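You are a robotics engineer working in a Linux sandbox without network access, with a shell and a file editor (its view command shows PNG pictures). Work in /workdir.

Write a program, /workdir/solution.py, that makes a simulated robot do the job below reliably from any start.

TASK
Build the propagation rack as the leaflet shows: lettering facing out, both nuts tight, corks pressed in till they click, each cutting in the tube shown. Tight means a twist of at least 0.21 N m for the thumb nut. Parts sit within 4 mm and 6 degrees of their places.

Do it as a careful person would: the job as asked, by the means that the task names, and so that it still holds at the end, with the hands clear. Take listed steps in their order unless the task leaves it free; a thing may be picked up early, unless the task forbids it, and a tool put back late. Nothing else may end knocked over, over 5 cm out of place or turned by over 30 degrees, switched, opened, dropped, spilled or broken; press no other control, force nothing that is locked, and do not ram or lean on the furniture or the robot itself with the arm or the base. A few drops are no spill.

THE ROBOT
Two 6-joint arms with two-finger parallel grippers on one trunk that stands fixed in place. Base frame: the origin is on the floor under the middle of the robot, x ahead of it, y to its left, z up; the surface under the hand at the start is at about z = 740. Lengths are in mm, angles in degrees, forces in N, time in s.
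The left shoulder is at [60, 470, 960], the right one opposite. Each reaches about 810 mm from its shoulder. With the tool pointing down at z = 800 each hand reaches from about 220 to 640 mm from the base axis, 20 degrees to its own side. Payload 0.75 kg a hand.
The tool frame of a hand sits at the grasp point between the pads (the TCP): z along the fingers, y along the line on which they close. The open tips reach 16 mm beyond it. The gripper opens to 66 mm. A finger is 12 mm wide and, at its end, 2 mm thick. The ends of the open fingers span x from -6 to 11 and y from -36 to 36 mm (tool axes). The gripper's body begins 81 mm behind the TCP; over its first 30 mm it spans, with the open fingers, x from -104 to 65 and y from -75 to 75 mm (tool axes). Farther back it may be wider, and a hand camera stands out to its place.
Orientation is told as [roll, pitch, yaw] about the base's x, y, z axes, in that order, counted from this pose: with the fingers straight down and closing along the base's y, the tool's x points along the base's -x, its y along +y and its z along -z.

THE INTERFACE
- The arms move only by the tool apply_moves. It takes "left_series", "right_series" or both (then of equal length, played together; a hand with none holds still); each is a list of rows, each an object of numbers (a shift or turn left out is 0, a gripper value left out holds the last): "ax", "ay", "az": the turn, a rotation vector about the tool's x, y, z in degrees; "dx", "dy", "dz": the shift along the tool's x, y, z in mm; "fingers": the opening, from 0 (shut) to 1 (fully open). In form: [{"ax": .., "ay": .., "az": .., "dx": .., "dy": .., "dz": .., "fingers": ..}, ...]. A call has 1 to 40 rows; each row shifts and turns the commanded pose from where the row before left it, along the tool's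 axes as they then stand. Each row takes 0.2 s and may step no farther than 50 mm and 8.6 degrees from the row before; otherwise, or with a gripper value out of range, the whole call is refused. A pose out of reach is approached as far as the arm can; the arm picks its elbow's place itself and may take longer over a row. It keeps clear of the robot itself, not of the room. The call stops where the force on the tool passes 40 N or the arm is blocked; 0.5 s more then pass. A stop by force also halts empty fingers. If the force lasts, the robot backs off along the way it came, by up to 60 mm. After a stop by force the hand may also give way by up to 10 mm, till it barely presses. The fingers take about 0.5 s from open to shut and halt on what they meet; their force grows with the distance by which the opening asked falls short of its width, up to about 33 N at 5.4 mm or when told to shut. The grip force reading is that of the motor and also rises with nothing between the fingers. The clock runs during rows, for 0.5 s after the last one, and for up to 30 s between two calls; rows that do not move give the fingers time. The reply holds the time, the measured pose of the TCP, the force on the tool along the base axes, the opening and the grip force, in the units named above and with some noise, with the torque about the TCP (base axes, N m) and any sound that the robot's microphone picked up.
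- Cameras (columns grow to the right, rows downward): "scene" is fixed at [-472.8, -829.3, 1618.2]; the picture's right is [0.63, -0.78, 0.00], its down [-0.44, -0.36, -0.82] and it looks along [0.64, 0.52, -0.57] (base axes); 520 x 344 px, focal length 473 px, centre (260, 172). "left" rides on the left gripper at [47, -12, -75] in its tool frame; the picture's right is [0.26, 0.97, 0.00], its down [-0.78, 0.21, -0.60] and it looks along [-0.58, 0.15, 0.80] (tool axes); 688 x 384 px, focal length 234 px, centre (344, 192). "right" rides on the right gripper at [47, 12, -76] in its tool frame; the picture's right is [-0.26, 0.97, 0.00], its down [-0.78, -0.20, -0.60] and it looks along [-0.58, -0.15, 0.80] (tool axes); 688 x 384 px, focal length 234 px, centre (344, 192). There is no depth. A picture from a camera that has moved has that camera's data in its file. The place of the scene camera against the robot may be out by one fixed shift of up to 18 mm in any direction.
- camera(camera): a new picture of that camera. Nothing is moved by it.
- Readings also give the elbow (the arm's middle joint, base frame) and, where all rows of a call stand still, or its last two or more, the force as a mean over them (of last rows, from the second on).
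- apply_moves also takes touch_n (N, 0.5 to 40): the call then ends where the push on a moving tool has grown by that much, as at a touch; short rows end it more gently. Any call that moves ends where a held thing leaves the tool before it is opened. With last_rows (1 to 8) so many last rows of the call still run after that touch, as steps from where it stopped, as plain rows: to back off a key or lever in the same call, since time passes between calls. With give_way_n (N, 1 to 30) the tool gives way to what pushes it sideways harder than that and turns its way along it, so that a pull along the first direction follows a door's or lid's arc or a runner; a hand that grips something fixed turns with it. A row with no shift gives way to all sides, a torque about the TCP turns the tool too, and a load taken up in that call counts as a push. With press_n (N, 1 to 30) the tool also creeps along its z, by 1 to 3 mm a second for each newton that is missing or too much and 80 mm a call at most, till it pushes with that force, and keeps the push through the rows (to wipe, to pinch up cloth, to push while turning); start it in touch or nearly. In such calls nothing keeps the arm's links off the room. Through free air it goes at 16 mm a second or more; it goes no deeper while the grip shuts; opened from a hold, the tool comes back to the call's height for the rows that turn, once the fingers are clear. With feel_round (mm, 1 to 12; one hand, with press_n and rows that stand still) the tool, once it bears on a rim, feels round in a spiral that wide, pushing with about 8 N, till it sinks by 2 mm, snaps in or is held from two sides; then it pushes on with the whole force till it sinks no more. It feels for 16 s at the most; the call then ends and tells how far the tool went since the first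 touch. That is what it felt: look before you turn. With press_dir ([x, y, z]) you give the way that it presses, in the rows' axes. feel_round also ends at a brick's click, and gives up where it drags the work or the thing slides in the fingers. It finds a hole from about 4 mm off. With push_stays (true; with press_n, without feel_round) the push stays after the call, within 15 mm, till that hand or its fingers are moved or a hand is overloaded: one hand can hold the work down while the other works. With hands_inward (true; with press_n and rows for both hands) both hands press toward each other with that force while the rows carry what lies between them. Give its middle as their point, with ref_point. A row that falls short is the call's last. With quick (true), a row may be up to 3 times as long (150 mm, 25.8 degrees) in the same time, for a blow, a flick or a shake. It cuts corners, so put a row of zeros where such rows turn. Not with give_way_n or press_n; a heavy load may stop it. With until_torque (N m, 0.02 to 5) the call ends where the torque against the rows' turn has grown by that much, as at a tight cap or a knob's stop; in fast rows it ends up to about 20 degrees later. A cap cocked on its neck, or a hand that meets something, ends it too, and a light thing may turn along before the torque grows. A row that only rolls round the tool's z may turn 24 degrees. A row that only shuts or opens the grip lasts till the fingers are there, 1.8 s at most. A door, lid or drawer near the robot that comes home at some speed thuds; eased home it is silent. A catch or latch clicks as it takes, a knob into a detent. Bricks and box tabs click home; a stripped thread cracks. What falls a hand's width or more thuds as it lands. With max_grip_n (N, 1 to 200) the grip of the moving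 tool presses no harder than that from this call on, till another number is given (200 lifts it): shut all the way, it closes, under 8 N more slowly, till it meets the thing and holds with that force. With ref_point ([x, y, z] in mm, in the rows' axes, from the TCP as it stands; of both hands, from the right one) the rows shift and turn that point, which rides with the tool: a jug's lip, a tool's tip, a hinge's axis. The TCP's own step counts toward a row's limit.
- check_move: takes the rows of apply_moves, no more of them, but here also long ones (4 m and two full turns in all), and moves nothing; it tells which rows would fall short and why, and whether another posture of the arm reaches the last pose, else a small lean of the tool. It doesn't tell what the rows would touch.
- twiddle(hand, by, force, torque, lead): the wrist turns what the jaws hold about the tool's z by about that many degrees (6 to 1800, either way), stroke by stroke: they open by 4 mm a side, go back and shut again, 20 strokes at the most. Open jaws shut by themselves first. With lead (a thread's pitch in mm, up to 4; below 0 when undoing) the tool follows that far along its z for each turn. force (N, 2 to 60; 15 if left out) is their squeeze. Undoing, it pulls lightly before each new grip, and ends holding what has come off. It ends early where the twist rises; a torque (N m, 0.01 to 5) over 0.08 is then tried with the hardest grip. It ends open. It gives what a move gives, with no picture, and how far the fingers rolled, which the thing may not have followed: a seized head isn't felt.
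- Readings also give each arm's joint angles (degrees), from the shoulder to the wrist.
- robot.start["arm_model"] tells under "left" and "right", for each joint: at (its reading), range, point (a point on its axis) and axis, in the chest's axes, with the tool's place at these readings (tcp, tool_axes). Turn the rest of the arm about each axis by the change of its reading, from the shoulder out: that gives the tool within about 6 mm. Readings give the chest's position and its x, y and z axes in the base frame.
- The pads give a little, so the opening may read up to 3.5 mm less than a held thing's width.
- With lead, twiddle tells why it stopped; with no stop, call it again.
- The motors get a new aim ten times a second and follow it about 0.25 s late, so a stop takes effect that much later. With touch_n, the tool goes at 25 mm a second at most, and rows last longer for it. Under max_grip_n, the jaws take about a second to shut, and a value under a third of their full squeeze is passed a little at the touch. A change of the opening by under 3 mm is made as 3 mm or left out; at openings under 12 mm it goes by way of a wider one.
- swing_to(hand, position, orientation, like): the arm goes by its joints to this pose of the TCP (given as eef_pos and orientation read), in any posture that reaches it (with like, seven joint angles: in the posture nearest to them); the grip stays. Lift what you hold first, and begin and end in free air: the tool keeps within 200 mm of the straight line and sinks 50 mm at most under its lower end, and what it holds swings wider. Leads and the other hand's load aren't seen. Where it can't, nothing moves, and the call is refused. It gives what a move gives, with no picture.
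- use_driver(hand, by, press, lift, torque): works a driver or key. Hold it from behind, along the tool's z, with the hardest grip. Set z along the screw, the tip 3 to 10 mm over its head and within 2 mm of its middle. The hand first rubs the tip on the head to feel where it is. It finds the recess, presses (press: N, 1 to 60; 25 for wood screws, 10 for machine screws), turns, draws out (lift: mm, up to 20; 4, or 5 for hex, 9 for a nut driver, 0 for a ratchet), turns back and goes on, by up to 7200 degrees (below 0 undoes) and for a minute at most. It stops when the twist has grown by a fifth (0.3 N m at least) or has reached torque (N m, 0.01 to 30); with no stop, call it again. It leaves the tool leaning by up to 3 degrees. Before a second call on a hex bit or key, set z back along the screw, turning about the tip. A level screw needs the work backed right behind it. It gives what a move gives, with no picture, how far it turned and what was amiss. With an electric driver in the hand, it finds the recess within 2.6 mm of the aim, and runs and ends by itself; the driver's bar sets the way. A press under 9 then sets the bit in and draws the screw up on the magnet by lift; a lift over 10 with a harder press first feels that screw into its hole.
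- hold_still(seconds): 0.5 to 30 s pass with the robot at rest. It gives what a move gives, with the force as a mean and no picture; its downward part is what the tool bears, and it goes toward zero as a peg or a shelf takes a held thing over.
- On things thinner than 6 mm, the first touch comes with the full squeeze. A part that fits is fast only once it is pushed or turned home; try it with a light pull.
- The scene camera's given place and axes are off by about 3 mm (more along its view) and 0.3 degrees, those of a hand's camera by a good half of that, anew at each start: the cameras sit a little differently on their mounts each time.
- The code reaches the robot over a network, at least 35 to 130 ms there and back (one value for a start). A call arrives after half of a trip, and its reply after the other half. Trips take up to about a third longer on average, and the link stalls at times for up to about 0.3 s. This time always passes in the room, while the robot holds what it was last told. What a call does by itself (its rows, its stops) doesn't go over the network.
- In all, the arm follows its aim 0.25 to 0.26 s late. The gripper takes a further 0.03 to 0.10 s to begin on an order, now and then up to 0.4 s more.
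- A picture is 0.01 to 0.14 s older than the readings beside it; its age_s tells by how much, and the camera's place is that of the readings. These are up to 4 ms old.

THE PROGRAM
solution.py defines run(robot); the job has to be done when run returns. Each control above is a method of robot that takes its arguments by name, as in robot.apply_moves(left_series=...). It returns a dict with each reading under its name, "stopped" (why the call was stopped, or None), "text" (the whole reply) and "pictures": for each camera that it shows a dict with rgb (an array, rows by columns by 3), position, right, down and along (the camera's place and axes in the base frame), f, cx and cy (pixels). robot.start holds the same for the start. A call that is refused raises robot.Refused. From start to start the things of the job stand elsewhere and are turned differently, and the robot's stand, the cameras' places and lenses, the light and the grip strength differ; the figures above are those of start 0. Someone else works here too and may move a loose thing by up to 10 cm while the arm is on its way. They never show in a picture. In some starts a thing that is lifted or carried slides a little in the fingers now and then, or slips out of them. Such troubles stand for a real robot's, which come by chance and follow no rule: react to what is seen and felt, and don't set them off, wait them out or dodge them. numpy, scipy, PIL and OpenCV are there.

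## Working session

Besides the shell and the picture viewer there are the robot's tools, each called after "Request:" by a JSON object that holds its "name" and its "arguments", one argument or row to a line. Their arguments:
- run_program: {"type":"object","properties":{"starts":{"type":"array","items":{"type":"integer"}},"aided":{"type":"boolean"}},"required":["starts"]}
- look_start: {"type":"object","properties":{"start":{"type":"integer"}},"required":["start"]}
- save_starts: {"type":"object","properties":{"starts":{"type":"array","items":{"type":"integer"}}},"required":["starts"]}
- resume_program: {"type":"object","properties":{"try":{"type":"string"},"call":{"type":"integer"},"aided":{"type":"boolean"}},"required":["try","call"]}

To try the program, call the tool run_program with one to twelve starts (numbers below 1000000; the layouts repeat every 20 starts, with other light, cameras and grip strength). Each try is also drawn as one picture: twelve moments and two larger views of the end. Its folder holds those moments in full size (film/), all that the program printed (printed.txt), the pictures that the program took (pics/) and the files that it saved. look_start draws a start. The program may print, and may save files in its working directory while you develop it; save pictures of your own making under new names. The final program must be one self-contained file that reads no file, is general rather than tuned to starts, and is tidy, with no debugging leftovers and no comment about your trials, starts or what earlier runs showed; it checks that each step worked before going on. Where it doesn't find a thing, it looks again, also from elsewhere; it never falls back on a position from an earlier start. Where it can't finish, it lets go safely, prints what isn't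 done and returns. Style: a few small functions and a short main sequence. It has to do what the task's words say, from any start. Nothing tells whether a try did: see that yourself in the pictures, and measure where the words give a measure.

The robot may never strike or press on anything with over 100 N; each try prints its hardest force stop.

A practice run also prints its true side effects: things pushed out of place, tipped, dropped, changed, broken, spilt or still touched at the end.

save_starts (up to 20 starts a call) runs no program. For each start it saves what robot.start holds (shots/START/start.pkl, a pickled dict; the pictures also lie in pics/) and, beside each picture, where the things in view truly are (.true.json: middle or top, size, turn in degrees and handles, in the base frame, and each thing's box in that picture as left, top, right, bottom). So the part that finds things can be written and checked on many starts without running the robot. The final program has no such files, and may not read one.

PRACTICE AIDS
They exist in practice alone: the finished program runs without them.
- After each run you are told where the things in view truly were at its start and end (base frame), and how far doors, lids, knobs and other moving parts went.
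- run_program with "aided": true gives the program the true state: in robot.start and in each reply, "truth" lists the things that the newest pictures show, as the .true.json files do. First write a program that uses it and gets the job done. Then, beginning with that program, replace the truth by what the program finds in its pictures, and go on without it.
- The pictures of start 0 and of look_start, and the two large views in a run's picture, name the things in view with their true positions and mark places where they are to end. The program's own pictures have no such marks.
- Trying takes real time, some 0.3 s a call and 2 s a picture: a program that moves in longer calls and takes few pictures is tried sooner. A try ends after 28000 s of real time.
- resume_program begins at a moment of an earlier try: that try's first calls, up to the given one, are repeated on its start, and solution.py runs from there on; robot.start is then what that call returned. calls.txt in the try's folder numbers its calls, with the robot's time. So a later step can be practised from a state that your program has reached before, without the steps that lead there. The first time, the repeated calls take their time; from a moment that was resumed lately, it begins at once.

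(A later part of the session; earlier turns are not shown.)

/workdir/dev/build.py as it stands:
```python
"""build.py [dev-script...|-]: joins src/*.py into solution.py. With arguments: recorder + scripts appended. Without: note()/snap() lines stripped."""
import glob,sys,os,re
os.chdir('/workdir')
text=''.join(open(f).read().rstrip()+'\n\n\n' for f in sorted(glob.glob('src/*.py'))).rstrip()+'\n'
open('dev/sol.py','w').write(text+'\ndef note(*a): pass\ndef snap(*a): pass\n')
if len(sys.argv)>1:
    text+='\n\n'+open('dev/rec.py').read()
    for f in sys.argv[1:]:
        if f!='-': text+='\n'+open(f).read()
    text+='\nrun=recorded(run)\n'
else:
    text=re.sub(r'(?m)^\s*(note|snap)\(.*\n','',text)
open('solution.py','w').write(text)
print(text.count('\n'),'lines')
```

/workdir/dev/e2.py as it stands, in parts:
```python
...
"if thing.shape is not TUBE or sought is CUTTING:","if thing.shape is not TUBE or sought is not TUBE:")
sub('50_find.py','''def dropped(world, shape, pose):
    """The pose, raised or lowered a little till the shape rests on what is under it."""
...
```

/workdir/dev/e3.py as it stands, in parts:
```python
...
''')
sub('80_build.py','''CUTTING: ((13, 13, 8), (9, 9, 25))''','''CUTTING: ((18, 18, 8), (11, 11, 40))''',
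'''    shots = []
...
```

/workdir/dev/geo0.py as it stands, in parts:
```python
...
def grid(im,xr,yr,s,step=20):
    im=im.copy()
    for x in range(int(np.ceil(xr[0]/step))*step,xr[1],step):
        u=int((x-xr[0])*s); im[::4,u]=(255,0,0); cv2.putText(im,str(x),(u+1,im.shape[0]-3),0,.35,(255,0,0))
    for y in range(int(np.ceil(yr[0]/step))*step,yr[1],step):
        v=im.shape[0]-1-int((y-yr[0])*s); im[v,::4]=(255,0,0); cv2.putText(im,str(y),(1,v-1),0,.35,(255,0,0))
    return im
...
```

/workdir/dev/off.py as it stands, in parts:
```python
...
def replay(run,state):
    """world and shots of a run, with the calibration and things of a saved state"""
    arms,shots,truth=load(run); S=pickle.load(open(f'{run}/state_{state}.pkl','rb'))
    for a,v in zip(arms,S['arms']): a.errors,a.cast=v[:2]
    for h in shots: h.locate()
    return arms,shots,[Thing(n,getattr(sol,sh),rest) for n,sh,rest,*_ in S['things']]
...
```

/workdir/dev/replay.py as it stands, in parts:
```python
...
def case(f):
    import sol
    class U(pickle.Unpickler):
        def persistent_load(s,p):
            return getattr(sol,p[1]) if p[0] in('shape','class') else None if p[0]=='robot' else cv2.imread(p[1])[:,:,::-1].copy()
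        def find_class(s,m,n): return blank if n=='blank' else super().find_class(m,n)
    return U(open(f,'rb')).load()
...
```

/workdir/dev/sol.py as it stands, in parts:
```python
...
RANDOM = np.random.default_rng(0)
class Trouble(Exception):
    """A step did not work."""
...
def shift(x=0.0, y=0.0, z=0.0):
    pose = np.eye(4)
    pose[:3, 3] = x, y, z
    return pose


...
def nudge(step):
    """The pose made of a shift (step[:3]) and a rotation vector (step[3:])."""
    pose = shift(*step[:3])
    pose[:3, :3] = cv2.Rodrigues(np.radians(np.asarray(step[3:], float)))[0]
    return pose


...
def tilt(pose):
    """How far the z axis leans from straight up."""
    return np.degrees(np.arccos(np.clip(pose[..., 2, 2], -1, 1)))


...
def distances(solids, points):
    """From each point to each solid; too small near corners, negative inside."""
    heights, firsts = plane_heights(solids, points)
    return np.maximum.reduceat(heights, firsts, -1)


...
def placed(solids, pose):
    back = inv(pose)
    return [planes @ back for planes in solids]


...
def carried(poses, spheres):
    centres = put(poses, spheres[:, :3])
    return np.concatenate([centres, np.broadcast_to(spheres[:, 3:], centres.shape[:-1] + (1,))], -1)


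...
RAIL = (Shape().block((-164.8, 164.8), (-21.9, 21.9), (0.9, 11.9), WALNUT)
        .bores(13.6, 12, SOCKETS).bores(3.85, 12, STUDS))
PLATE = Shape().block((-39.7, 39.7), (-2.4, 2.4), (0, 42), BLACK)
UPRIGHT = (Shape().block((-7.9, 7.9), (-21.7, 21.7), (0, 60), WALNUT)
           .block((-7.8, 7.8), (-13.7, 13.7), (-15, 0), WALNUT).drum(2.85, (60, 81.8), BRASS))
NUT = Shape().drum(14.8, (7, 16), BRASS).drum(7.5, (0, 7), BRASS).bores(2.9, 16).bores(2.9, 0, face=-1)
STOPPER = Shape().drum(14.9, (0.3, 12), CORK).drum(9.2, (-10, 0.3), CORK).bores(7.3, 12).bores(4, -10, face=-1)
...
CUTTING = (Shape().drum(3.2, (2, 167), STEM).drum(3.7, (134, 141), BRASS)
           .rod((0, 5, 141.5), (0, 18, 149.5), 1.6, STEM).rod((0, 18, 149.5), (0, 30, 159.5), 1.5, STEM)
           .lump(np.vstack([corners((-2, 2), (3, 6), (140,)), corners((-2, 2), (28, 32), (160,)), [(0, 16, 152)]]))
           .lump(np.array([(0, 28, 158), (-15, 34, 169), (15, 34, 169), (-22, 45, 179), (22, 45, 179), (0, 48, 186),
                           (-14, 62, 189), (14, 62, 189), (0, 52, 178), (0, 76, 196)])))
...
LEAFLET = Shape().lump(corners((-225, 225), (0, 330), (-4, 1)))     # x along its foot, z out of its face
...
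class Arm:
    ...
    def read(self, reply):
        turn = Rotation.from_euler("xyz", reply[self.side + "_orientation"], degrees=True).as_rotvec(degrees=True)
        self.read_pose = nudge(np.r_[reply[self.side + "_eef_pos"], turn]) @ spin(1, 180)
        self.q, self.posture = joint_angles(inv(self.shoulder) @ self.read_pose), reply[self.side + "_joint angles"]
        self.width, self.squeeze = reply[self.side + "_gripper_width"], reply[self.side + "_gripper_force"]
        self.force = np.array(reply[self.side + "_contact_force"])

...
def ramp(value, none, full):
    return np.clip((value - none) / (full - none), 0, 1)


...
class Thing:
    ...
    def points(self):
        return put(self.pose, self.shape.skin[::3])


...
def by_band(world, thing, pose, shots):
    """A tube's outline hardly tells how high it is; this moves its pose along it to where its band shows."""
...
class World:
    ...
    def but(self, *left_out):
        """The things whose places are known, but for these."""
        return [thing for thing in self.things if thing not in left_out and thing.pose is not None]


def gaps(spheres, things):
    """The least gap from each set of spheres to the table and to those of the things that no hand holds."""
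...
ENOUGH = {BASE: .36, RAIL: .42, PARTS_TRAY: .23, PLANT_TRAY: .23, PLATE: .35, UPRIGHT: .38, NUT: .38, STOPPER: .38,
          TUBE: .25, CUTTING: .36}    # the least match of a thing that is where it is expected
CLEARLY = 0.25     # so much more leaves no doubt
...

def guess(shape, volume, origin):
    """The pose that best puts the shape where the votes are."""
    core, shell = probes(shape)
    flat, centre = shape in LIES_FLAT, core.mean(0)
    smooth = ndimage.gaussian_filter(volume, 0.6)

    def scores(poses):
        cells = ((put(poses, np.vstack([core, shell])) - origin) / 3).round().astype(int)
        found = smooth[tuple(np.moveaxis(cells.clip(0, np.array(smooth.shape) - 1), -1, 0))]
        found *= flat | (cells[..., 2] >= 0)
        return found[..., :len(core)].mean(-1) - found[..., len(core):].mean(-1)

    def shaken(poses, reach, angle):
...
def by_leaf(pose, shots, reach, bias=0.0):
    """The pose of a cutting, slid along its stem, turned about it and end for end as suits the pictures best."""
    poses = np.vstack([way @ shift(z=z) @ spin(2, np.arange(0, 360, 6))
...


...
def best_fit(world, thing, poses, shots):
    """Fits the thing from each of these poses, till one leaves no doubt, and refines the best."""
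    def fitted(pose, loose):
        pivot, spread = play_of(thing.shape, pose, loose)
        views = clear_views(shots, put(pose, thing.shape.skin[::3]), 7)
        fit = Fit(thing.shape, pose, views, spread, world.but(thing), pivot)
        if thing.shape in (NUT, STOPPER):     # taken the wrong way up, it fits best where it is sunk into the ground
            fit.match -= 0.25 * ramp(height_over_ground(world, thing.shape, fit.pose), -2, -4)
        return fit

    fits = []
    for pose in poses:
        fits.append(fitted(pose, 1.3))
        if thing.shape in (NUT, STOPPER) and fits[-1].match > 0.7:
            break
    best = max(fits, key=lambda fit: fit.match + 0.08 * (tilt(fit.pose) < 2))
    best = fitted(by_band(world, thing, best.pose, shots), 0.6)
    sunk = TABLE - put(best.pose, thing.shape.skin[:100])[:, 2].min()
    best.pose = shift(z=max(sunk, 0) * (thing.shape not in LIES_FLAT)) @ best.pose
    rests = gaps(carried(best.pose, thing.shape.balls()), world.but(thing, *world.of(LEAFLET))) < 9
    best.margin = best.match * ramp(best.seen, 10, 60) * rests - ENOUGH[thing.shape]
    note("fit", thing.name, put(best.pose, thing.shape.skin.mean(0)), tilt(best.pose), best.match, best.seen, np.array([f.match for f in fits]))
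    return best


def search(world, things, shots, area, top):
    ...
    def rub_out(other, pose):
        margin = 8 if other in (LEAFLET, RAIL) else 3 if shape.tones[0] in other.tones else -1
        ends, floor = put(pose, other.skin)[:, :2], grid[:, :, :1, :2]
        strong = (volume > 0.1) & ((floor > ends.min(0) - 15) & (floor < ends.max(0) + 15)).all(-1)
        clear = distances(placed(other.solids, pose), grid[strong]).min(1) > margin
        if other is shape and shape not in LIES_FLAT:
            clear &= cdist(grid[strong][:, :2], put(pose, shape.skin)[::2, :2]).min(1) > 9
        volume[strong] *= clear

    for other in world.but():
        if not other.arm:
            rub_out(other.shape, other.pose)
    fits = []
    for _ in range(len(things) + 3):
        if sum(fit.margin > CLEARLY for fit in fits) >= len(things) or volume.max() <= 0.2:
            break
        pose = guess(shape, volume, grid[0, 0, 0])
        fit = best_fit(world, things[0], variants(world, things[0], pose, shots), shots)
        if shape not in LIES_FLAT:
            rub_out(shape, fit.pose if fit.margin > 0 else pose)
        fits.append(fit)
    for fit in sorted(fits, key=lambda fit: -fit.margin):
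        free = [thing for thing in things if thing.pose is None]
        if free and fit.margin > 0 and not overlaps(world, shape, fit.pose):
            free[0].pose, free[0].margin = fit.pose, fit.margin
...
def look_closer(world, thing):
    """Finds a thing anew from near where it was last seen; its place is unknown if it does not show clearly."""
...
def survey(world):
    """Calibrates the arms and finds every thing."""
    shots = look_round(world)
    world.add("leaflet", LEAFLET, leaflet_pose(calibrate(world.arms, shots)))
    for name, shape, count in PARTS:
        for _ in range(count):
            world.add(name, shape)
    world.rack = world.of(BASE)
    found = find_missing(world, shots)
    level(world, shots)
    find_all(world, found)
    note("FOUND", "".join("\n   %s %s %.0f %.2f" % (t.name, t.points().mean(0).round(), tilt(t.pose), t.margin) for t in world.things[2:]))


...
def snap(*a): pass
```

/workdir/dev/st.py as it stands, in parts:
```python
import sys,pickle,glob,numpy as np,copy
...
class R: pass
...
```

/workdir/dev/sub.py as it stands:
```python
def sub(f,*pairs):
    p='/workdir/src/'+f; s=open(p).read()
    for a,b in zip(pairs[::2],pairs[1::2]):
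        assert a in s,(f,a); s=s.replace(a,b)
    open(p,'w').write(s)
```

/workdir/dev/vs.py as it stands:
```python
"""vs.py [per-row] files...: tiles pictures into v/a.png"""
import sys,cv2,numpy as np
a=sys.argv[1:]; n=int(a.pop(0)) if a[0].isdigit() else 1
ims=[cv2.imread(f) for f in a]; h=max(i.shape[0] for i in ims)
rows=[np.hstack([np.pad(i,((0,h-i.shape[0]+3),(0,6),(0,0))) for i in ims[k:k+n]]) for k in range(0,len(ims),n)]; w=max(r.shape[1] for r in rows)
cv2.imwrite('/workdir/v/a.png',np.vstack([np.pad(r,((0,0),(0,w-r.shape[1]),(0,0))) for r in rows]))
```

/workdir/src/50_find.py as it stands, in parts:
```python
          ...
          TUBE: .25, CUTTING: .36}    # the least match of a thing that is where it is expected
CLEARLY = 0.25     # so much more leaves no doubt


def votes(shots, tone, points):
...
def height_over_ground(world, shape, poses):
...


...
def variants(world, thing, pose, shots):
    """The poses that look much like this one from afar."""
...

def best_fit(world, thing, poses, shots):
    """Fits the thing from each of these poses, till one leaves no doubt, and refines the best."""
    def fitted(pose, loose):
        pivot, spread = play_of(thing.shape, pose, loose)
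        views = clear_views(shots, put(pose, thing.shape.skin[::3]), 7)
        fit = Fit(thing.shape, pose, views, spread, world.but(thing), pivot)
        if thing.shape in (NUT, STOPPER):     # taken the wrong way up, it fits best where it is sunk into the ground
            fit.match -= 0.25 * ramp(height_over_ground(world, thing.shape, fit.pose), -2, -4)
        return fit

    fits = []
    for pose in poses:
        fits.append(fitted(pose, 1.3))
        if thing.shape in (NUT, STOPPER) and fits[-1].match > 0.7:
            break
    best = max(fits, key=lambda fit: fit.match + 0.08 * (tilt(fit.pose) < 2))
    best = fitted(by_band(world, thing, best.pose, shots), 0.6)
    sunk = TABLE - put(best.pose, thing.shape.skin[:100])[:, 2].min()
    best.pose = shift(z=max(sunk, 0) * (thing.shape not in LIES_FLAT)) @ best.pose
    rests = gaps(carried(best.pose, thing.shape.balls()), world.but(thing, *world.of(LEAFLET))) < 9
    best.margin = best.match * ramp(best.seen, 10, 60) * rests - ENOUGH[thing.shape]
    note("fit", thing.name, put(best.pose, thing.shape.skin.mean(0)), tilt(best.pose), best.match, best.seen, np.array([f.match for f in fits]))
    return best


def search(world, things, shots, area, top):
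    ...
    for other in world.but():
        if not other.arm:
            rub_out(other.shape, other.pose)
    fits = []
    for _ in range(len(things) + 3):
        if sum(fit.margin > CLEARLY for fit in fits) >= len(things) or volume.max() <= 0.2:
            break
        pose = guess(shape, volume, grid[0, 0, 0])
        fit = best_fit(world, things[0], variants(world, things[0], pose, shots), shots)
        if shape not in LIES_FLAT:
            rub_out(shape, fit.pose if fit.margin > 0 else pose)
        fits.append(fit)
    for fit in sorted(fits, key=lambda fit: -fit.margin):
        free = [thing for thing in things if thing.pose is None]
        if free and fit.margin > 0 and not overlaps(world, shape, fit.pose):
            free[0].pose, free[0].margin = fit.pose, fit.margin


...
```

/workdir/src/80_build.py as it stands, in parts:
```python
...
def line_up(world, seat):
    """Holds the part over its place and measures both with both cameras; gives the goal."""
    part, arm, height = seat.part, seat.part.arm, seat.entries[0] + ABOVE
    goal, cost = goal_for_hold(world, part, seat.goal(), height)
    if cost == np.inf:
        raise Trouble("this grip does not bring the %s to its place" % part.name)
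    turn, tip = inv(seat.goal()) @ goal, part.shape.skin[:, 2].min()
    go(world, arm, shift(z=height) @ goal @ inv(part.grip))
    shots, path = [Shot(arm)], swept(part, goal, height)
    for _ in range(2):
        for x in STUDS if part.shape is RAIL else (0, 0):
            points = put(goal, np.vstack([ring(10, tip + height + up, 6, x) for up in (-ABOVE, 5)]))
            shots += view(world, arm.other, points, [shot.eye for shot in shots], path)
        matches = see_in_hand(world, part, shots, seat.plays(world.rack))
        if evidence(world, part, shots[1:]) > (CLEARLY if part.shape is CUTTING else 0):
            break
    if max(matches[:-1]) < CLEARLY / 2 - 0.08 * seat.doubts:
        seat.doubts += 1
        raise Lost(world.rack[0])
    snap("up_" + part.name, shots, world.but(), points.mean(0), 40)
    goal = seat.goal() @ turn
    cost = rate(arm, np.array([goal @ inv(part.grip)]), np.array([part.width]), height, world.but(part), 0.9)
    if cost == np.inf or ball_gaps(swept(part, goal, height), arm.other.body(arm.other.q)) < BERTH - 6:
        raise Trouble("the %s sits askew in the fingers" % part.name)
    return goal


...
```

```bash
cd /workdir/dev; export OMP_NUM_THREADS=1 OPENBLAS_NUM_THREADS=1; grep line_up /tmp/h.txt | grep -v 808 | sort -k5 -n -r | head -4; cat > /tmp/e1.py <<'E'
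from sub import sub
sub('80_build.py','''    snap("up_" + part.name, shots''','''    if part.shape is CUTTING and tilt(pose := by_leaf(part.pose, shots, 15, 0.25)) > 90:
        part.pose = pose
        raise Trouble("the %s is upside down" % part.name)
    snap("up_" + part.name, shots''')
E
PYTHONPATH=.:$PYTHONPATH python3 /tmp/e1.py; python3 build.py -; (timeout 500 python3 replay.py 041_start416 > /tmp/rp416.txt 2>&1 &); cat > t_up.py <<'E'
"""t_up.py N FILE...: look_closer on recorded close views, N times each."""
from st import *
import replay,os,time
V=os.environ.get('V')
sol.note=(lambda *a:print(*a)) if V else lambda *a:None
sol.snap=lambda *a:None
for f in sys.argv[2:]:
    out=[]; t0=time.time()
    for k in range(int(sys.argv[1])):
        (W,t,shots),_,_=replay.case(f); sol.RANDOM=np.random.default_rng(k); sol.look_at=lambda *a:shots
        try: look_closer(W,t)
        except Exception as e: print(e)
        out.append('none' if t.pose is None else '%s %.0f %.2f'%(t.points().mean(0).round().astype(int),tilt(t.pose),t.margin))
    print(f.split('cases/')[1].replace('_start','/').replace('closer_','')[:-4],' | '.join(out),'%.0fs'%((time.time()-t0)/len(out)),flush=True)
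E
timeout 500 python3 t_up.py 5 ../cases/*/*closer_upright*
```

```text
045/611/1586_line_up_white         3 1.42 1.39 -0.02
045/617/2055_line_up_purple        3 1.51 1.42 -0.09
045/601/1469_line_up_pink          3 1.51 1.42 -0.09
045/603/1450_line_up_pink          3 1.30 0.99 -0.31
2311 lines
036/214/0190_upright none | none | none | none | none 5s
045/603/0214_upright [581 460 748] 90 0.45 | [581 460 748] 90 0.44 | [581 460 748] 90 0.45 | [581 460 748] 90 0.45 | [581 460 748] 90 0.45 3s
045/606/0324_upright [ 380 -163  748] 89 0.49 | [ 380 -163  748] 89 0.49 | [ 380 -163  748] 89 0.49 | [ 380 -163  748] 89 0.48 | [ 380 -163  748] 89 0.48 2s
045/617/0667_upright [306  19 749] 90 0.47 | [306  19 750] 90 0.48 | [306  19 749] 90 0.47 | [306  19 750] 90 0.47 | [306  19 750] 90 0.48 2s
049/715/0090_upright [647 384 764] 88 0.36 | [647 384 764] 88 0.36 | [647 384 764] 88 0.36 | [647 384 764] 88 0.36 | [647 384 764] 88 0.36 1s
051/801/0202_upright none | none | none | none | none 5s
```

```bash
cd /workdir/dev; export OMP_NUM_THREADS=1 OPENBLAS_NUM_THREADS=1; V=1 python3 t_up.py 2 ../cases/036_start214/*closer_upright* ../cases/051_start801/*closer_upright* | cut -c1-170; cat /tmp/rp416.txt; ls ../cases/041_start416 | grep closer; ls ../runs/036_start214/snap | grep -i "upright"
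```

```text
fit upright [275.4 -29.4 790.4] 0.923118323627453 0.04762660482896795 379.8442085267883 [0. 0. 0. 0. 0. 0. 0. 0. 0. 0. 0. 0. 0. 0.]
fit upright [552.3 303.6 793.7] 0.5859657373439913 0.0 0.0 [0.]
fit upright [357.7 133.7 769.3] 90.74882094576877 0.34661827982943194 170.09472316327668 [0.2 0.2 0.2 0.1 0.3 0.2 0.2 0.2 0.2 0.2 0.3 0.3 0.2 0.2]
fit upright [332.8 -99.  769.6] 89.8335976230625 0.12077456942352065 293.4457236961613 [0.1 0.1 0.1 0.1 0.1 0.1 0.1 0.1 0.1 0.1 0.1 0.1 0.1 0.1]
fit upright [353.2  48.3 768.4] 88.19663475384874 0.1855848635890388 330.76493818468066 [0.2 0.2 0.2 0.2 0.2 0.2 0.2 0.2 0.2 0.2 0.1 0.2 0.2 0.1]
fit upright [364.9 -36.4 773.9] 90.33572064655795 0.12126571656910082 436.7266002696743 [0.1 0.1 0.1 0.1 0.1 0.1 0.1 0.1 0.1 0.1 0.1 0.1 0.1 0.1]
fit upright [275.4 -29.4 790.4] 0.923118323627453 0.04762660482896795 379.8442085267883 [0. 0. 0. 0. 0. 0. 0. 0. 0. 0. 0. 0. 0. 0.]
fit upright [552.3 303.6 793.7] 0.5859657373439913 0.0 0.0 [0.]
fit upright [365.  144.9 775.6] 70.29411554543601 0.16630591108332352 133.24802421152202 [0.1 0.2 0.1 0.2 0.1 0.1 0.1 0.1 0.1 0.1 0.1 0.1 0.1 0.1]
fit upright [357.2  80.1 778.7] 78.70480499380234 0.2833179291794633 165.57791616985088 [0.3 0.2 0.3 0.3 0.3 0.2 0.2 0.2 0.2 0.2 0.2 0.1 0.2 0.2]
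fit upright [326.2 -97.5 768.5] 90.61004418737586 0.13604169291307824 349.6408164788104 [0.1 0.1 0.1 0.1 0.1 0.1 0.1 0.1 0.1 0.1 0.1 0.1 0.1 0.1]
fit upright [362.  -94.8 820.5] 102.18198268323471 0.21526250405124184 184.24118144402797 [0.2 0.1 0.2 0.2 0.2 0.2 0.1 0.1 0.1 0.1 0.1 0.1 0.1 0.1]
036/214/0190_upright none | none 5s
fit upright [339.5  81.1 790.9] 1.3221202157518956 0.12384601462465895 482.95444204676744 [0.1 0.1 0.1 0.1 0.1 0.1 0.1 0.2 0.1 0.1 0.1 0.1 0.1 0.1]
fit upright [500.7 195.4 795.4] 1.2927760374394568 0.06715559769333723 91.18797855561621 [0.1]
fit upright [314.7  67.7 772.2] 88.76604443559955 0.15799592193245737 496.2067622047133 [0.1 0.1 0.1 0.2 0.1 0.1 0.1 0.2 0.2 0.2 0.2 0.1 0.1 0.1]
fit upright [326.9   2.3 767.2] 89.56860207501286 0.1843635105523334 370.09618656710904 [0.2 0.2 0.1 0.2 0.2 0.1 0.1 0.2 0.2 0.2 0.2 0.2 0.1 0.1]
fit upright [443.7 256.4 827.8] 91.27012129751603 0.2691527307602944 228.0191134492789 [0.2 0.2 0.2 0.2 0.2 0.2 0.2 0.3 0.3 0.3 0.2 0.3 0.2 0.3]
fit upright [546.4 138.8 826.2] 94.36473846926638 0.24863535829304206 122.43493071306702 [0.2 0.3 0.2 0.1 0.2 0.2 0.2 0.2 0.2 0.2 0.1 0.2 0.1 0.2]
fit upright [339.5  81.1 790.9] 1.3221202157518956 0.12384601462465895 482.95444204676744 [0.1 0.1 0.1 0.1 0.1 0.1 0.1 0.2 0.1 0.1 0.1 0.1 0.1 0.1]
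fit upright [500.7 195.4 795.4] 1.2927760374394568 0.06715559769333723 91.18797855561621 [0.1]
fit upright [319.   66.6 766.9] 58.441401056660894 0.19175567930529255 528.9561239221973 [0.2 0.1 0.2 0.2 0.2 0.1 0.1 0.1 0.2 0.1 0.1 0.2 0.1 0.1]
fit upright [450.7 250.1 833.2] 89.47328942635902 0.2877226438684365 203.49833852691148 [0.2 0.2 0.2 0.2 0.2 0.2 0.2 0.2 0.2 0.3 0.2 0.2 0.3 0.3]
fit upright [322.9  -0.  766. ] 89.70074115478789 0.22164233961059868 288.9229227162808 [0.2 0.2 0.2 0.2 0.2 0.2 0.2 0.2 0.2 0.2 0.2 0.2 0.2 0.2]
fit upright [541.2 139.1 829.1] 93.02774095808279 0.24989555743852057 138.39313097122604 [0.2 0.3 0.2 0.2 0.2 0.2 0.2 0.2 0.2 0.2 0.2 0.2 0.1 0.1]
051/801/0202_upright none | none 5s
0171_closer_upright.pkl
005_take_upright.png
006_take_upright.png
007_closer_upright.png
```

```bash
cd /workdir/dev; export OMP_NUM_THREADS=1 OPENBLAS_NUM_THREADS=1; cd ..; python3 dev/vs.py 1 runs/036_start214/snap/007_closer_upright.png runs/041_start416/snap/00[5-9]_closer_upright.png; cd dev; timeout 300 python3 t_up.py 5 ../cases/041_start416/*closer_upright*; grep -A12 -m1 "TROUBLE" ../runs/036_start214/out.txt | cut -c1-120
```

```text
041/416/0171_upright none | none | [344 -18 758] 78 0.43 | none | [344 -18 758] 78 0.43 4s
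TROUBLE upright the upright is not where it was
fit upright [276.91 -26.95 785.99] 0.49 0.04 388.84 [0.04]
fit upright [552.26 303.6  793.73] 0.59 0.0 0.0 [0.]
fit upright [365.02 148.5  778.18] 98.38 0.23 139.2 [0.23 0.24 0.22 0.18 0.2  0.21 0.17 0.16 0.19 0.12 0.14 0.19]
fit upright [329.29 -99.68 765.5 ] 86.65 0.26 335.38 [0.16 0.19 0.16 0.21 0.22 0.22 0.15 0.21 0.15 0.21 0.26 0.19]
fit upright [354.18  53.2  779.41] 91.87 0.21 232.55 [0.21 0.2  0.18 0.2  0.2  0.21 0.19 0.21 0.23 0.19 0.21 0.22]
fit upright [ 364.09 -115.37  824.31] 88.82 0.11 128.18 [0.07 0.07 0.07 0.05 0.09 0.04 0.08 0.11 0.09 0.08 0.05 0.1 ]
fit upright [553.43 304.47 793.21] 2.53 0.08 420.76 [0.08]
fit upright [364.66 138.91 767.  ] 92.32 0.23 311.41 [0.18 0.17 0.14 0.19 0.18 0.22 0.17 0.17 0.15 0.17 0.2  0.21]
fit upright [356.66 -29.01 765.8 ] 88.13 0.19 473.16 [0.17 0.16 0.15 0.17 0.16 0.18 0.17 0.15 0.15 0.19 0.12 0.19]
fit upright [667.92 200.52 786.95] 90.21 0.36 280.23 [0.34 0.36 0.37 0.36 0.35 0.36 0.37 0.39 0.35 0.36 0.34 0.37]
fit upright [715.59 181.54 772.14] 87.36 0.72 5.51 [0.   0.   0.   0.   0.   0.62 0.   0.   0.   0.   0.   0.  ]
fit upright [553.07 304.34 794.15] 3.09 0.08 389.68 [0.07]
```

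View /workdir/v/a.png

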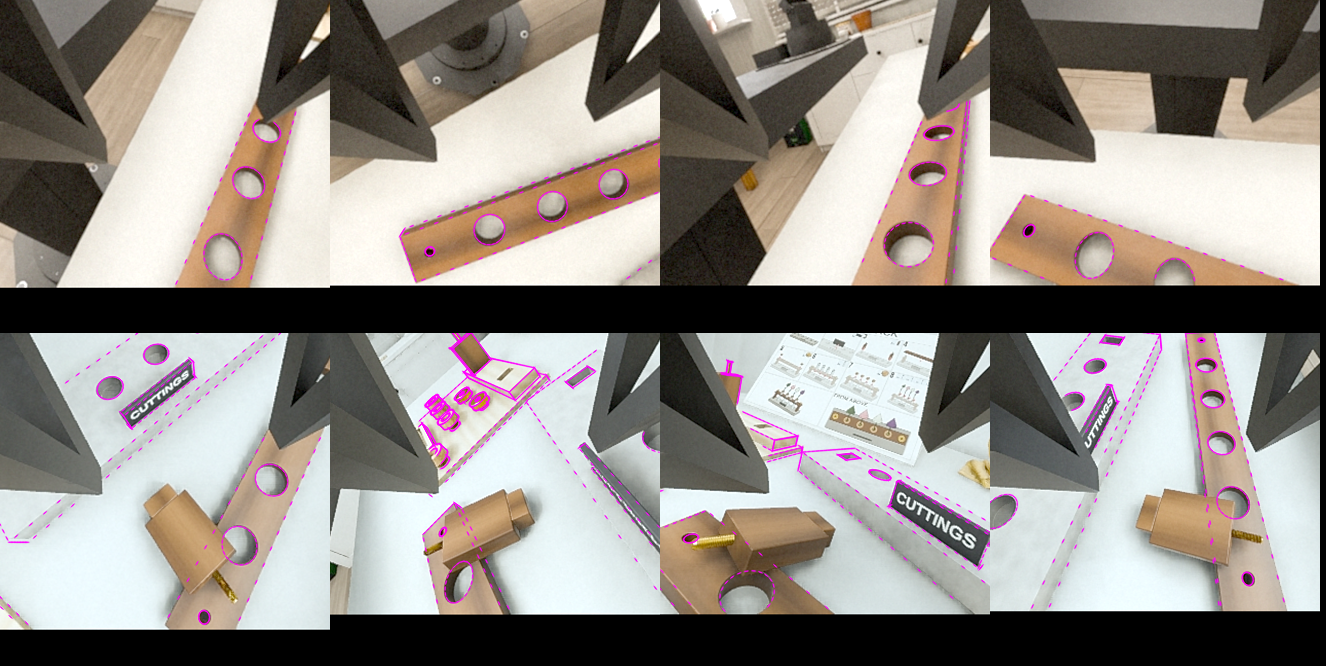

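```bash
cd /workdir/dev; export OMP_NUM_THREADS=1 OPENBLAS_NUM_THREADS=1; cp sol.py /tmp/sol_base.py; cat > t_var.py <<'E'
"""t_var.py VARIANT N FILES: t_up with a patched solution."""
import sys,types,os
src=open('/workdir/dev/sol.py').read(); v=sys.argv.pop(1)
def rep(a,b):
    global src
    assert a in src,a; src=src.replace(a,b)
if 'm' in v: rep("margin = 8 if other in (LEAFLET, RAIL) else","margin = 8 if other is LEAFLET else")
if 'h' in v: rep("volume[strong] *= clear","volume[strong] *= np.maximum(clear, 0.6 * (other is RAIL) * (distances(placed(other.solids, pose), grid[strong]).min(1) > 1))")
if 'c' in v: rep("    best = fitted(by_band(","""    for _ in range(20 * (thing.shape is UPRIGHT)):
        if best.match < ENOUGH[thing.shape] + CLEARLY:
            best = max(best, fitted(best.pose @ shift(z=30) @ nudge(RANDOM.normal(0, [4, 4, 4, 10, 10, 12])) @ shift(z=-30), 2), key=lambda fit: fit.match)
    best = fitted(by_band(""")
if 'o' in v:
    rep("    for other in world.but():\n        if not other.arm:\n            rub_out","    whole = volume.copy()\n    for other in world.but():\n        if not other.arm:\n            rub_out")
    rep("pose = guess(shape, volume, grid[0, 0, 0])","pose = guess(shape, volume, grid[0, 0, 0], whole)")
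    rep("def guess(shape, volume, origin):","def guess(shape, volume, origin, whole):")
    rep("smooth = ndimage.gaussian_filter(volume, 0.6)","smooth = ndimage.gaussian_filter(volume, 0.6); smooth2 = ndimage.gaussian_filter(whole, 0.6)")
    rep("        return found[..., :len(core)].mean(-1) -","        f2 = smooth2[tuple(np.moveaxis(cells.clip(0, np.array(smooth.shape) - 1), -1, 0))] * (flat | (cells[..., 2] >= 0))\n        return (0.4 * found + 0.6 * f2)[..., :len(core)].mean(-1) -")
m=types.ModuleType('sol'); sys.modules['sol']=m; exec(compile(src,'sol.py','exec'),vars(m))
exec(open('t_up.py').read())
E
F="../cases/041_start416/*closer_upright* ../cases/051_start801/*closer_upright*"; (for v in m h o; do echo $v; python3 t_var.py $v 6 $F; done > /tmp/a.txt 2>&1 & for v in c mc; do echo $v; python3 t_var.py $v 6 $F; done > /tmp/b.txt 2>&1; wait); cat /tmp/a.txt /tmp/b.txt
```

```text
m
041/416/0171_upright [344 -18 758] 78 0.43 | [344 -18 758] 78 0.43 | none | none | [344 -18 758] 78 0.43 | none 4s
051/801/0202_upright [319  63 756] 77 0.26 | [319  63 757] 77 0.26 | none | [319  63 755] 80 0.20 | none | [319  63 756] 77 0.26 4s
h
041/416/0171_upright [344 -18 758] 78 0.43 | [344 -18 757] 79 0.41 | [345 -16 755] 83 0.11 | none | [344 -18 758] 78 0.43 | none 4s
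051/801/0202_upright [319  63 756] 77 0.26 | none | [319  63 757] 76 0.24 | none | none | [319  63 756] 77 0.26 4s
o
041/416/0171_upright none | [344 -18 757] 79 0.40 | [344 -18 757] 78 0.44 | none | [344 -18 758] 78 0.43 | [ 325 -173  775] 173 0.12 3s
051/801/0202_upright none | [319  63 757] 75 0.21 | [319  63 756] 77 0.26 | [319  63 756] 78 0.28 | none | [319  63 754] 83 0.17 4s
c
041/416/0171_upright [344 -18 757] 78 0.44 | [344 -18 758] 78 0.43 | [344 -18 758] 78 0.43 | [344 -18 758] 78 0.43 | [344 -18 758] 78 0.43 | [344 -18 758] 78 0.43 5s
051/801/0202_upright [319  63 756] 77 0.26 | [319  63 757] 77 0.27 | [320  63 756] 77 0.26 | [319  63 756] 77 0.26 | [320  63 756] 77 0.27 | none 6s
mc
041/416/0171_upright [344 -18 758] 78 0.43 | [344 -18 758] 78 0.43 | [344 -18 758] 78 0.43 | [341 -17 758] 101 0.20 | [344 -18 758] 78 0.43 | [344 -18 758] 78 0.43 5s
051/801/0202_upright [320  63 756] 77 0.25 | [320  63 756] 77 0.25 | [320  63 756] 77 0.26 | [319  63 756] 77 0.25 | [319  63 756] 77 0.26 | none 5s
```

```bash
cd /workdir/dev; export OMP_NUM_THREADS=1 OPENBLAS_NUM_THREADS=1; cat > /tmp/e1.py <<'E'
from sub import sub
sub('50_find.py','''        fit = best_fit(world, things[0], variants(world, things[0], pose, shots), shots)
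''','''        fit = best_fit(world, things[0], variants(world, things[0], pose, shots), shots)
        for _ in range(6 * (shape in (UPRIGHT, PLATE))):     # one that leans on something is guessed less well
            if fit.margin < CLEARLY:
                jolts = [shift(z=25) @ nudge(jolt) @ shift(z=-25) for jolt in RANDOM.normal(0, JOLT, (6, 6))]
                fit = best_fit(world, things[0], [fit.pose, *fit.pose @ jolts], shots)
''','''CLEARLY = 0.25     # so much more leaves no doubt
''','''CLEARLY = 0.25     # so much more leaves no doubt
JOLT = (4, 4, 4, 10, 10, 12)     # how far off a poor guess may be
''')
E
PYTHONPATH=.:$PYTHONPATH python3 /tmp/e1.py; python3 build.py -; (python3 t_up.py 10 ../cases/041_start416/*closer_upright* > /tmp/a.txt 2>&1; python3 t_up.py 5 ../cases/036_start214/*closer_upright* >> /tmp/a.txt) & python3 t_up.py 10 ../cases/051_start801/*closer_upright* > /tmp/b.txt 2>&1;  python3 t_up.py 2 ../cases/04[59]*/*closer_upright* >> /tmp/b.txt; wait; cat /tmp/a.txt /tmp/b.txt
```

```text
2316 lines
041/416/0171_upright [344 -18 758] 78 0.43 | [341 -17 758] 101 0.19 | [344 -18 758] 78 0.43 | [344 -18 758] 78 0.43 | [344 -18 758] 78 0.43 | [ 309 -132  771] 134 0.09 | [344 -18 758] 78 0.43 | [344 -18 758] 78 0.43 | [344 -18 758] 78 0.43 | none 6s
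036/214/0190_upright [373 146 756] 101 0.13 | [ 325 -112  749] 92 0.22 | [354  32 748] 90 0.15 | [372 117 770] 107 0.11 | [ 325 -112  749] 92 0.22 13s
051/801/0202_upright none | [319  63 756] 77 0.26 | [320  63 757] 77 0.27 | none | [319  63 756] 77 0.26 | none | [319  63 756] 77 0.26 | none | none | [319  63 756] 77 0.26 9s
045/603/0214_upright [581 460 748] 90 0.45 | [581 460 748] 90 0.44 2s
045/606/0324_upright [ 380 -163  748] 89 0.49 | [ 380 -163  748] 89 0.49 2s
045/617/0667_upright [306  19 749] 90 0.47 | [306  19 750] 90 0.48 2s
049/715/0090_upright [647 384 764] 88 0.36 | [647 384 764] 88 0.36 1s
```

```bash
cd /workdir/dev; export OMP_NUM_THREADS=1 OPENBLAS_NUM_THREADS=1; cat > /tmp/e1.py <<'E'
from sub import sub
sub('50_find.py','''        for _ in range(6 * (shape in (UPRIGHT, PLATE))):     # one that leans on something is guessed less well
            if fit.margin < CLEARLY:
                jolts = [shift(z=25) @ nudge(jolt) @ shift(z=-25) for jolt in RANDOM.normal(0, JOLT, (6, 6))]
                fit = best_fit(world, things[0], [fit.pose, *fit.pose @ jolts], shots)
''','''        if shape is UPRIGHT and fit.margin < CLEARLY:     # one that leans on the rail is guessed less well
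            second = best_fit(world, things[0], [fit.pose], shots, 25)
            second = best_fit(world, things[0], variants(world, things[0], second.pose, shots), shots, 10)
            fit = second if second.margin > max(fit.margin, CLEARLY * 0.6) else fit
''','''JOLT = (4, 4, 4, 10, 10, 12)     # how far off a poor guess may be
''','','''def best_fit(world, thing, poses, shots):
    """Fits the thing from each of these poses, till one leaves no doubt, and refines the best."""
''','''def best_fit(world, thing, poses, shots, jolts=0):
    """Fits the thing from each of these poses, till one leaves no doubt, and refines the best after some jolts."""
''','''        if thing.shape in (NUT, STOPPER):     # taken the wrong way up, it fits best where it is sunk into the ground
            fit.match -= 0.25 * ramp(height_over_ground(world, thing.shape, fit.pose), -2, -4)
''','''        if thing.shape in (NUT, STOPPER):     # taken the wrong way up, it fits best where it is sunk into the ground
            fit.match -= 0.25 * ramp(height_over_ground(world, thing.shape, fit.pose), -2, -4)
        if thing.shape is UPRIGHT and tilt(fit.pose) > 30:     # the rail is as wide and of the same wood
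            fit.match -= 0.25 * ramp(height_over_ground(world, thing.shape, fit.pose), -4, -7)
''','''    best = fitted(by_band(''','''    for jolt in RANDOM.normal(0, [4, 4, 4, 10, 10, 12], (jolts, 6)):
        best = max(best, fitted(best.pose @ shift(z=30) @ nudge(jolt) @ shift(z=-30), 2), key=lambda fit: fit.match)
    best = fitted(by_band(''')
E
PYTHONPATH=.:$PYTHONPATH python3 /tmp/e1.py; python3 build.py -; sed -i "s/'%s %.0f %.2f'%(t.points().mean(0).round().astype(int),tilt(t.pose),t.margin)/'%s %.0f %.2f g%.0f'%(t.points().mean(0).round().astype(int),tilt(t.pose),t.margin,height_over_ground(W,t.shape,t.pose))/" t_up.py; (python3 t_up.py 10 ../cases/041_start416/*closer_upright* > /tmp/a.txt 2>&1; python3 t_up.py 10 ../cases/036_start214/*closer_upright* >> /tmp/a.txt) & python3 t_up.py 12 ../cases/051_start801/*closer_upright* > /tmp/b.txt 2>&1;  python3 t_up.py 2 ../cases/04[59]*/*closer_upright* >> /tmp/b.txt; wait; cat /tmp/a.txt /tmp/b.txt
```

```text
2319 lines
041/416/0171_upright [344 -18 758] 78 0.43 g0 | [344 -18 758] 78 0.43 g0 | [344 -18 758] 78 0.43 g0 | none | [344 -18 758] 78 0.43 g0 | none | [344 -18 758] 78 0.43 g0 | [344 -18 758] 78 0.43 g0 | [344 -18 758] 78 0.43 g0 | none 7s
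036/214/0190_upright none | none | none | none | none | none | none | none | none | [354  35 748] 90 0.15 g-5 13s
051/801/0202_upright [319  63 756] 77 0.25 g-2 | [319  63 756] 77 0.25 g-2 | [320  63 756] 77 0.25 g-2 | none | [319  63 756] 77 0.26 g-2 | none | [319  63 757] 77 0.27 g-2 | none | none | [320  63 756] 77 0.26 g-2 | [319  63 756] 77 0.26 g-2 | [320  63 756] 77 0.25 g-2 8s
045/603/0214_upright [581 460 748] 90 0.45 g0 | [581 460 748] 90 0.44 g0 2s
045/606/0324_upright [ 380 -163  748] 89 0.49 g0 | [ 380 -163  748] 89 0.49 g0 2s
045/617/0667_upright [306  19 749] 90 0.47 g1 | [306  19 750] 90 0.48 g1 2s
049/715/0090_upright [647 384 764] 88 0.36 g0 | [647 384 764] 88 0.36 g0 1s
```

```bash
cd /workdir/dev; export OMP_NUM_THREADS=1 OPENBLAS_NUM_THREADS=1; sed -i 's/fit.pose), -4, -7)/fit.pose), -3, -4.5)/' ../src/50_find.py; python3 build.py -; F="../cases/041_start416/*closer_upright* ../cases/051_start801/*closer_upright* ../cases/036_start214/*closer_upright*"; (for v in m o; do echo $v; timeout 280 python3 t_var.py $v 10 $F; done > /tmp/a.txt 2>&1 & for v in h; do echo $v; timeout 280 python3 t_var.py $v 10 $F; done > /tmp/b.txt 2>&1; wait); cat /tmp/a.txt /tmp/b.txt | sed 's/\[[^]]*\] //g'
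```

```text
2319 lines
m
041/416/0171_upright 78 0.43 g0 | 78 0.43 g0 | 78 0.43 g0 | 78 0.43 g0 | 78 0.43 g0 | 78 0.43 g0 | none | 78 0.43 g0 | 78 0.43 g0 | 78 0.43 g0 5s
051/801/0202_upright 77 0.13 g-2 | 77 0.15 g-2 | 77 0.16 g-2 | none | none | 77 0.13 g-2 | none | none | none | 77 0.14 g-3 16s
o
041/416/0171_upright 78 0.43 g0 | 79 0.40 g0 | 78 0.44 g0 | 78 0.43 g0 | 78 0.43 g0 | 78 0.43 g0 | 78 0.43 g0 | 78 0.43 g0 | 78 0.43 g0 | 89 0.16 g0 5s
051/801/0202_upright none | 80 0.22 g-2 | 77 0.15 g-2 | 78 0.20 g-2 | none | none | none | none | 77 0.18 g-3 | none 17s
h
041/416/0171_upright 78 0.43 g0 | 79 0.41 g0 | 78 0.43 g0 | 78 0.43 g0 | 78 0.43 g0 | 78 0.43 g0 | none | 78 0.43 g0 | 78 0.43 g0 | 78 0.43 g0 5s
051/801/0202_upright 77 0.13 g-2 | none | 79 0.26 g-3 | 77 0.15 g-2 | none | 77 0.16 g-2 | none | none | none | 77 0.15 g-2 14s
```

```bash
cd /workdir/dev; export OMP_NUM_THREADS=1 OPENBLAS_NUM_THREADS=1; cat > /tmp/e1.py <<'E'
from sub import sub
sub('50_find.py','''        if thing.shape is UPRIGHT and tilt(fit.pose) > 30:     # the rail is as wide and of the same wood
            fit.match -= 0.25 * ramp(height_over_ground(world, thing.shape, fit.pose), -3, -4.5)
''','''        if thing.shape is UPRIGHT:     # it fits well into the rail, which is as wide and of the same wood
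            fit.match -= 0.25 * ramp(gaps(carried(fit.pose, np.array([[0, 0, 30, 8]])), world.but(thing)), -5, -9)
''')
E
PYTHONPATH=.:$PYTHONPATH python3 /tmp/e1.py; python3 build.py -;  F="../cases/041_start416/*closer_upright* ../cases/051_start801/*closer_upright* ../cases/036_start214/*closer_upright*"; (for v in m o; do echo $v; timeout 280 python3 t_var.py $v 10 $F; done > /tmp/a.txt 2>&1 & for v in h x; do echo $v; timeout 280 python3 t_var.py $v 10 $F; done > /tmp/b.txt 2>&1; wait); cat /tmp/a.txt /tmp/b.txt | sed 's/\[[^]]*\] //g'
```

```text
2319 lines
m
041/416/0171_upright 78 0.43 g0 | 78 0.43 g0 | 78 0.43 g0 | 78 0.43 g0 | 78 0.43 g0 | 78 0.43 g0 | none | 78 0.43 g0 | 78 0.43 g0 | 78 0.43 g0 5s
051/801/0202_upright 77 0.26 g-2 | 77 0.26 g-2 | 77 0.26 g-2 | 77 0.25 g-2 | 77 0.26 g-2 | 77 0.26 g-2 | 77 0.26 g-2 | none | 77 0.25 g-2 | 77 0.25 g-3 8s
036/214/0190_upright none | none | none | 95 0.09 g-3 | 95 0.08 g-3 | none | none | 104 0.15 g-5 | none | none 15s
o
041/416/0171_upright 78 0.43 g0 | 79 0.40 g0 | 78 0.44 g0 | 78 0.43 g0 | 78 0.43 g0 | 78 0.43 g0 | 78 0.43 g0 | 78 0.43 g0 | 78 0.43 g0 | 78 0.43 g0 5s
051/801/0202_upright 77 0.25 g-2 | 77 0.26 g-2 | 77 0.26 g-2 | 78 0.28 g-2 | 77 0.26 g-2 | 77 0.26 g-2 | 77 0.26 g-2 | none | 77 0.28 g-3 | 77 0.25 g-2 6s
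036/214/0190_upright none | none | none | 104 0.17 g-5 | none | none | none | none | none | none 14s
h
041/416/0171_upright 78 0.43 g0 | 79 0.41 g0 | 78 0.43 g0 | 78 0.43 g0 | 78 0.43 g0 | 78 0.43 g0 | none | 78 0.43 g0 | 78 0.43 g0 | 78 0.43 g0 5s
051/801/0202_upright 77 0.26 g-2 | 77 0.26 g-2 | 77 0.26 g-2 | 77 0.26 g-2 | 77 0.26 g-2 | 77 0.26 g-2 | 77 0.26 g-2 | 77 0.25 g-2 | none | 77 0.26 g-2 6s
036/214/0190_upright 104 0.17 g-5 | none | none | none | none | 106 0.15 g-5 | none | none | none | none 14s
x
041/416/0171_upright 78 0.43 g0 | 78 0.43 g0 | 78 0.43 g0 | 78 0.43 g0 | 78 0.43 g0 | 78 0.43 g0 | 78 0.43 g0 | 78 0.43 g0 | 78 0.43 g0 | none 6s
051/801/0202_upright 77 0.25 g-2 | 77 0.26 g-2 | 77 0.26 g-2 | none | 77 0.26 g-2 | 77 0.25 g-2 | 77 0.26 g-2 | none | 77 0.25 g-2 | 77 0.26 g-2 8s
```

```bash
cd /workdir; for f in runs/0{40,41,44,45,49,51}_start*/out.txt; do awk -v f=$f '/^STEP/{s=$2} /  stop /{p2=p1;p1=p;p=$0} /  down /{if(s=="upright"){print substr(f,6,12), p2,p1,p,$0}}' $f; done | sed 's/  */ /g; s/\[ /[/g' | awk '{print}' | python3 -c "
import sys,re,numpy as np
for l in sys.stdin:
    v=re.findall(r'\[([^]]*)\]',l); f=[float(x.split()[2]) for x in v[:3]]; d=[float(x) for x in v[3].split()]
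    print(l[9:12],'%.1f/%.1f/%.1f z%.1f'%(*f,d[2]),end=' | ')
"; sed -n '/^class Approach/,$p' src/20_arm.py
```

```text
300 0.2/0.5/1.6 z-0.4 | 303 -3.2/-1.4/1.5 z-0.5 | 305 -0.2/0.4/4.0 z2.0 | 306 1.1/0.5/1.6 z-0.4 | 307 0.2/1.3/1.7 z-0.3 | 309 -0.9/0.3/2.2 z0.2 | 310 -2.8/-0.2/3.1 z1.2 | 312 -3.2/0.2/2.0 z-0.0 | 314 -0.2/0.1/-0.5 z-2.5 | 318 -0.7/-3.6/1.4 z-0.6 | 319 -0.4/0.6/1.5 z-0.5 | 319 -0.0/0.1/2.0 z-0.0 | 334 0.4/0.0/1.3 z-0.7 | 400 -1.1/-1.9/1.4 z-0.6 | 401 0.3/0.5/2.0 z0.0 | 403 0.5/1.9/4.3 z2.4 | 404 -1.6/-1.2/0.5 z-1.6 | 404 1.2/-0.5/2.6 z0.6 | 408 0.9/0.5/1.8 z-0.2 | 411 -1.0/1.8/2.4 z0.4 | 413 0.6/1.8/-0.4 z-2.4 | 414 -1.0/1.9/1.5 z-0.5 | 415 -0.7/-1.0/0.4 z-1.6 | 415 0.3/-2.2/2.6 z0.6 | 416 -1.7/-1.4/1.5 z-0.5 | 417 -0.4/-0.2/1.5 z-0.5 | 417 1.0/-0.7/2.9 z0.8 | 500 0.4/0.2/1.3 z-0.7 | 504 0.2/0.8/0.0 z-2.0 | 504 -0.8/0.4/2.5 z0.5 | 505 -0.9/0.6/3.2 z1.2 | 508 0.1/0.7/2.3 z0.3 | 509 0.9/0.3/2.4 z0.4 | 509 0.2/0.0/2.1 z0.1 | 511 -0.4/-0.8/1.3 z-0.7 | 514 -0.6/-0.2/1.3 z-0.7 | 515 -0.4/0.4/0.9 z-1.1 | 515 -0.9/1.6/2.7 z0.7 | 516 -3.0/-0.8/2.2 z0.2 | 519 -0.2/-0.3/1.3 z-0.7 | 519 0.7/0.7/1.6 z-0.5 | 519 -0.5/0.9/1.4 z-0.6 | 519 0.7/-0.6/1.5 z-0.5 | 519 1.1/-0.0/1.3 z-0.7 | 531 0.2/-0.7/1.2 z-0.8 | 600 -1.9/1.9/2.1 z0.1 | 601 0.6/0.9/2.5 z0.4 | 603 -1.9/0.1/2.6 z0.6 | 606 -0.1/0.3/3.2 z1.2 | 606 11.6/2.7/10.3 z18.3 | 606 0.5/-0.1/2.7 z0.7 | 610 -0.1/0.7/2.9 z0.9 | 611 -2.4/-0.7/3.0 z1.0 | 613 -1.1/-0.5/1.9 z-0.1 | 614 0.3/1.3/2.1 z0.1 | 617 -0.7/0.5/2.9 z0.9 | 617 -0.5/4.5/9.4 z7.4 | 618 -1.8/1.1/1.7 z-0.3 | 619 1.7/0.3/1.3 z-0.7 | 704 0.7/-0.7/0.2 z-1.8 | 704 0.3/0.8/3.3 z1.4 | 705 -0.5/0.2/3.3 z1.3 | 706 0.1/-0.2/2.7 z0.7 | 707 -1.4/0.5/0.7 z-1.3 | 708 1.0/-0.2/3.4 z1.4 | 709 -0.3/-0.7/2.6 z0.6 | 709 -0.2/-0.6/0.8 z-1.2 | 711 -0.7/-1.1/2.7 z0.7 | 712 -0.9/1.7/2.0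 z0.0 | 713 -0.8/-1.3/-0.2 z-2.2 | 714 -0.4/-0.5/0.9 z-1.1 | 715 0.1/0.4/0.8 z-1.2 | 715 -0.8/-0.4/3.4 z1.4 | 717 -0.3/-0.2/2.2 z0.2 | 717 0.7/-0.0/2.9 z0.1 | 800 0.8/1.1/1.3 z-0.7 | 801 -0.6/0.8/0.1 z-1.9 | 803 -0.6/-3.0/1.8 z-0.2 | 804 -0.9/-1.2/0.7 z-1.3 | 804 1.2/-2.0/2.2 z0.2 | 805 -1.2/0.5/3.3 z1.3 | 806 -1.6/0.1/2.0 z-0.0 | 807 0.4/-0.7/0.3 z-1.7 | 808 0.4/-0.4/2.7 z0.7 | 809 1.0/0.9/1.3 z-0.7 | 810 -1.3/0.8/2.8 z0.8 | 811 -0.4/-0.1/2.3 z0.3 | class Approach:
    """Brings a tool to its goal along a line, step by step.  The large joints never turn back, since
    their friction would throw the tool aside: the wrist brings a point of the tool back to the line."""

    def __init__(self, arm, goal, line, point=(0, 0, 0), breadth=15.0):
        self.arm, self.goal, self.line, self.point, self.breadth = arm, goal, line, point, breadth
        self.fix = np.zeros(6)      # a step about the wrist that makes up for what has been seen to go amiss
        arm.settle(arm.reach(shift(*-self.left() * line) @ goal))
        note("    settled", self.left(), step_between(shift(*-self.left() * line) @ goal, arm.tool()))

    def left(self):
        return (put(self.goal, self.point) - put(self.arm.tool(), self.point)) @ self.line

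    def aim_for(self, tool, source):
        """The joints' aims that bring the tool to this pose, coming along the line from near the source."""
        wrist = shift(*put(tool, [0, 0, -HAND_LENGTH]))
        fix = wrist @ nudge(self.fix) @ inv(wrist)
        q, back = self.arm.reach(fix @ tool), step_between(fix @ tool, shift(*-12 * self.line) @ fix @ source)
        return q + lead(q, 10 * (q - self.arm.reach(fix @ tool @ nudge(back / 10))))

    def step(self, left, gain=0.5, in_touch=False, wander=0.0):
        """Goes to this distance from the goal and learns from where the tool ends."""
        arm, line, tool = self.arm, self.line, shift(*-left * self.line) @ self.goal
        arm.ease_to(self.aim_for(tool, tool))
        miss = put(arm.tool(), self.point) - put(tool, self.point)
        twist = np.radians(tool[:3, :3] @ step_between(tool, arm.tool())[3:]) @ line
        across, lever = np.eye(3) - np.outer(line, line), tool[:3, :3] @ np.add(self.point, [0, 0, HAND_LENGTH])
        effect = np.vstack([across @ np.cross(np.eye(3), lever).T, self.breadth * line, 30 * across])
        wanted = np.r_[RANDOM.normal(0, wander, 4) - np.r_[across @ miss, self.breadth * twist], 0, 0, 0]
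        turn = np.linalg.lstsq(effect, wanted, rcond=None)[0]
        sunk = (np.cross(turn, lever) + miss * (not in_touch)) @ line
        self.fix += gain * np.r_[-sunk * line, np.degrees(turn)]
        note("    stop", left, miss, np.degrees(twist))

    def push(self, force, until=lambda: False):
        """Leans on what the tool touches, harder and harder up to this force, and eases off again."""
        arm, start = self.arm, self.left()
        touch = self.aim_for(*[shift(*-start * self.line) @ self.goal] * 2)
        for depth in np.arange(4, 4 * force, 3.5):
            self.step(start - depth, 0.6, True)
            note("   push", depth, arm.force, self.left())
            if until() or -arm.force @ self.line > force or norm(arm.force) > 36 or self.left() < start - 8:
                break
        arm.ease_to(touch)

    def through(self, *stops, force=np.inf):
        """Goes from stop to stop, unless something is in the way or resists so hard; tells whether it got there."""
        pushes = []
        for left in stops:
            self.step(left)
            pushes.append(-self.arm.force @ self.line)
            if self.left() > left + 8 or pushes[-1] > min(pushes) + force:
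                return False
        return True
```

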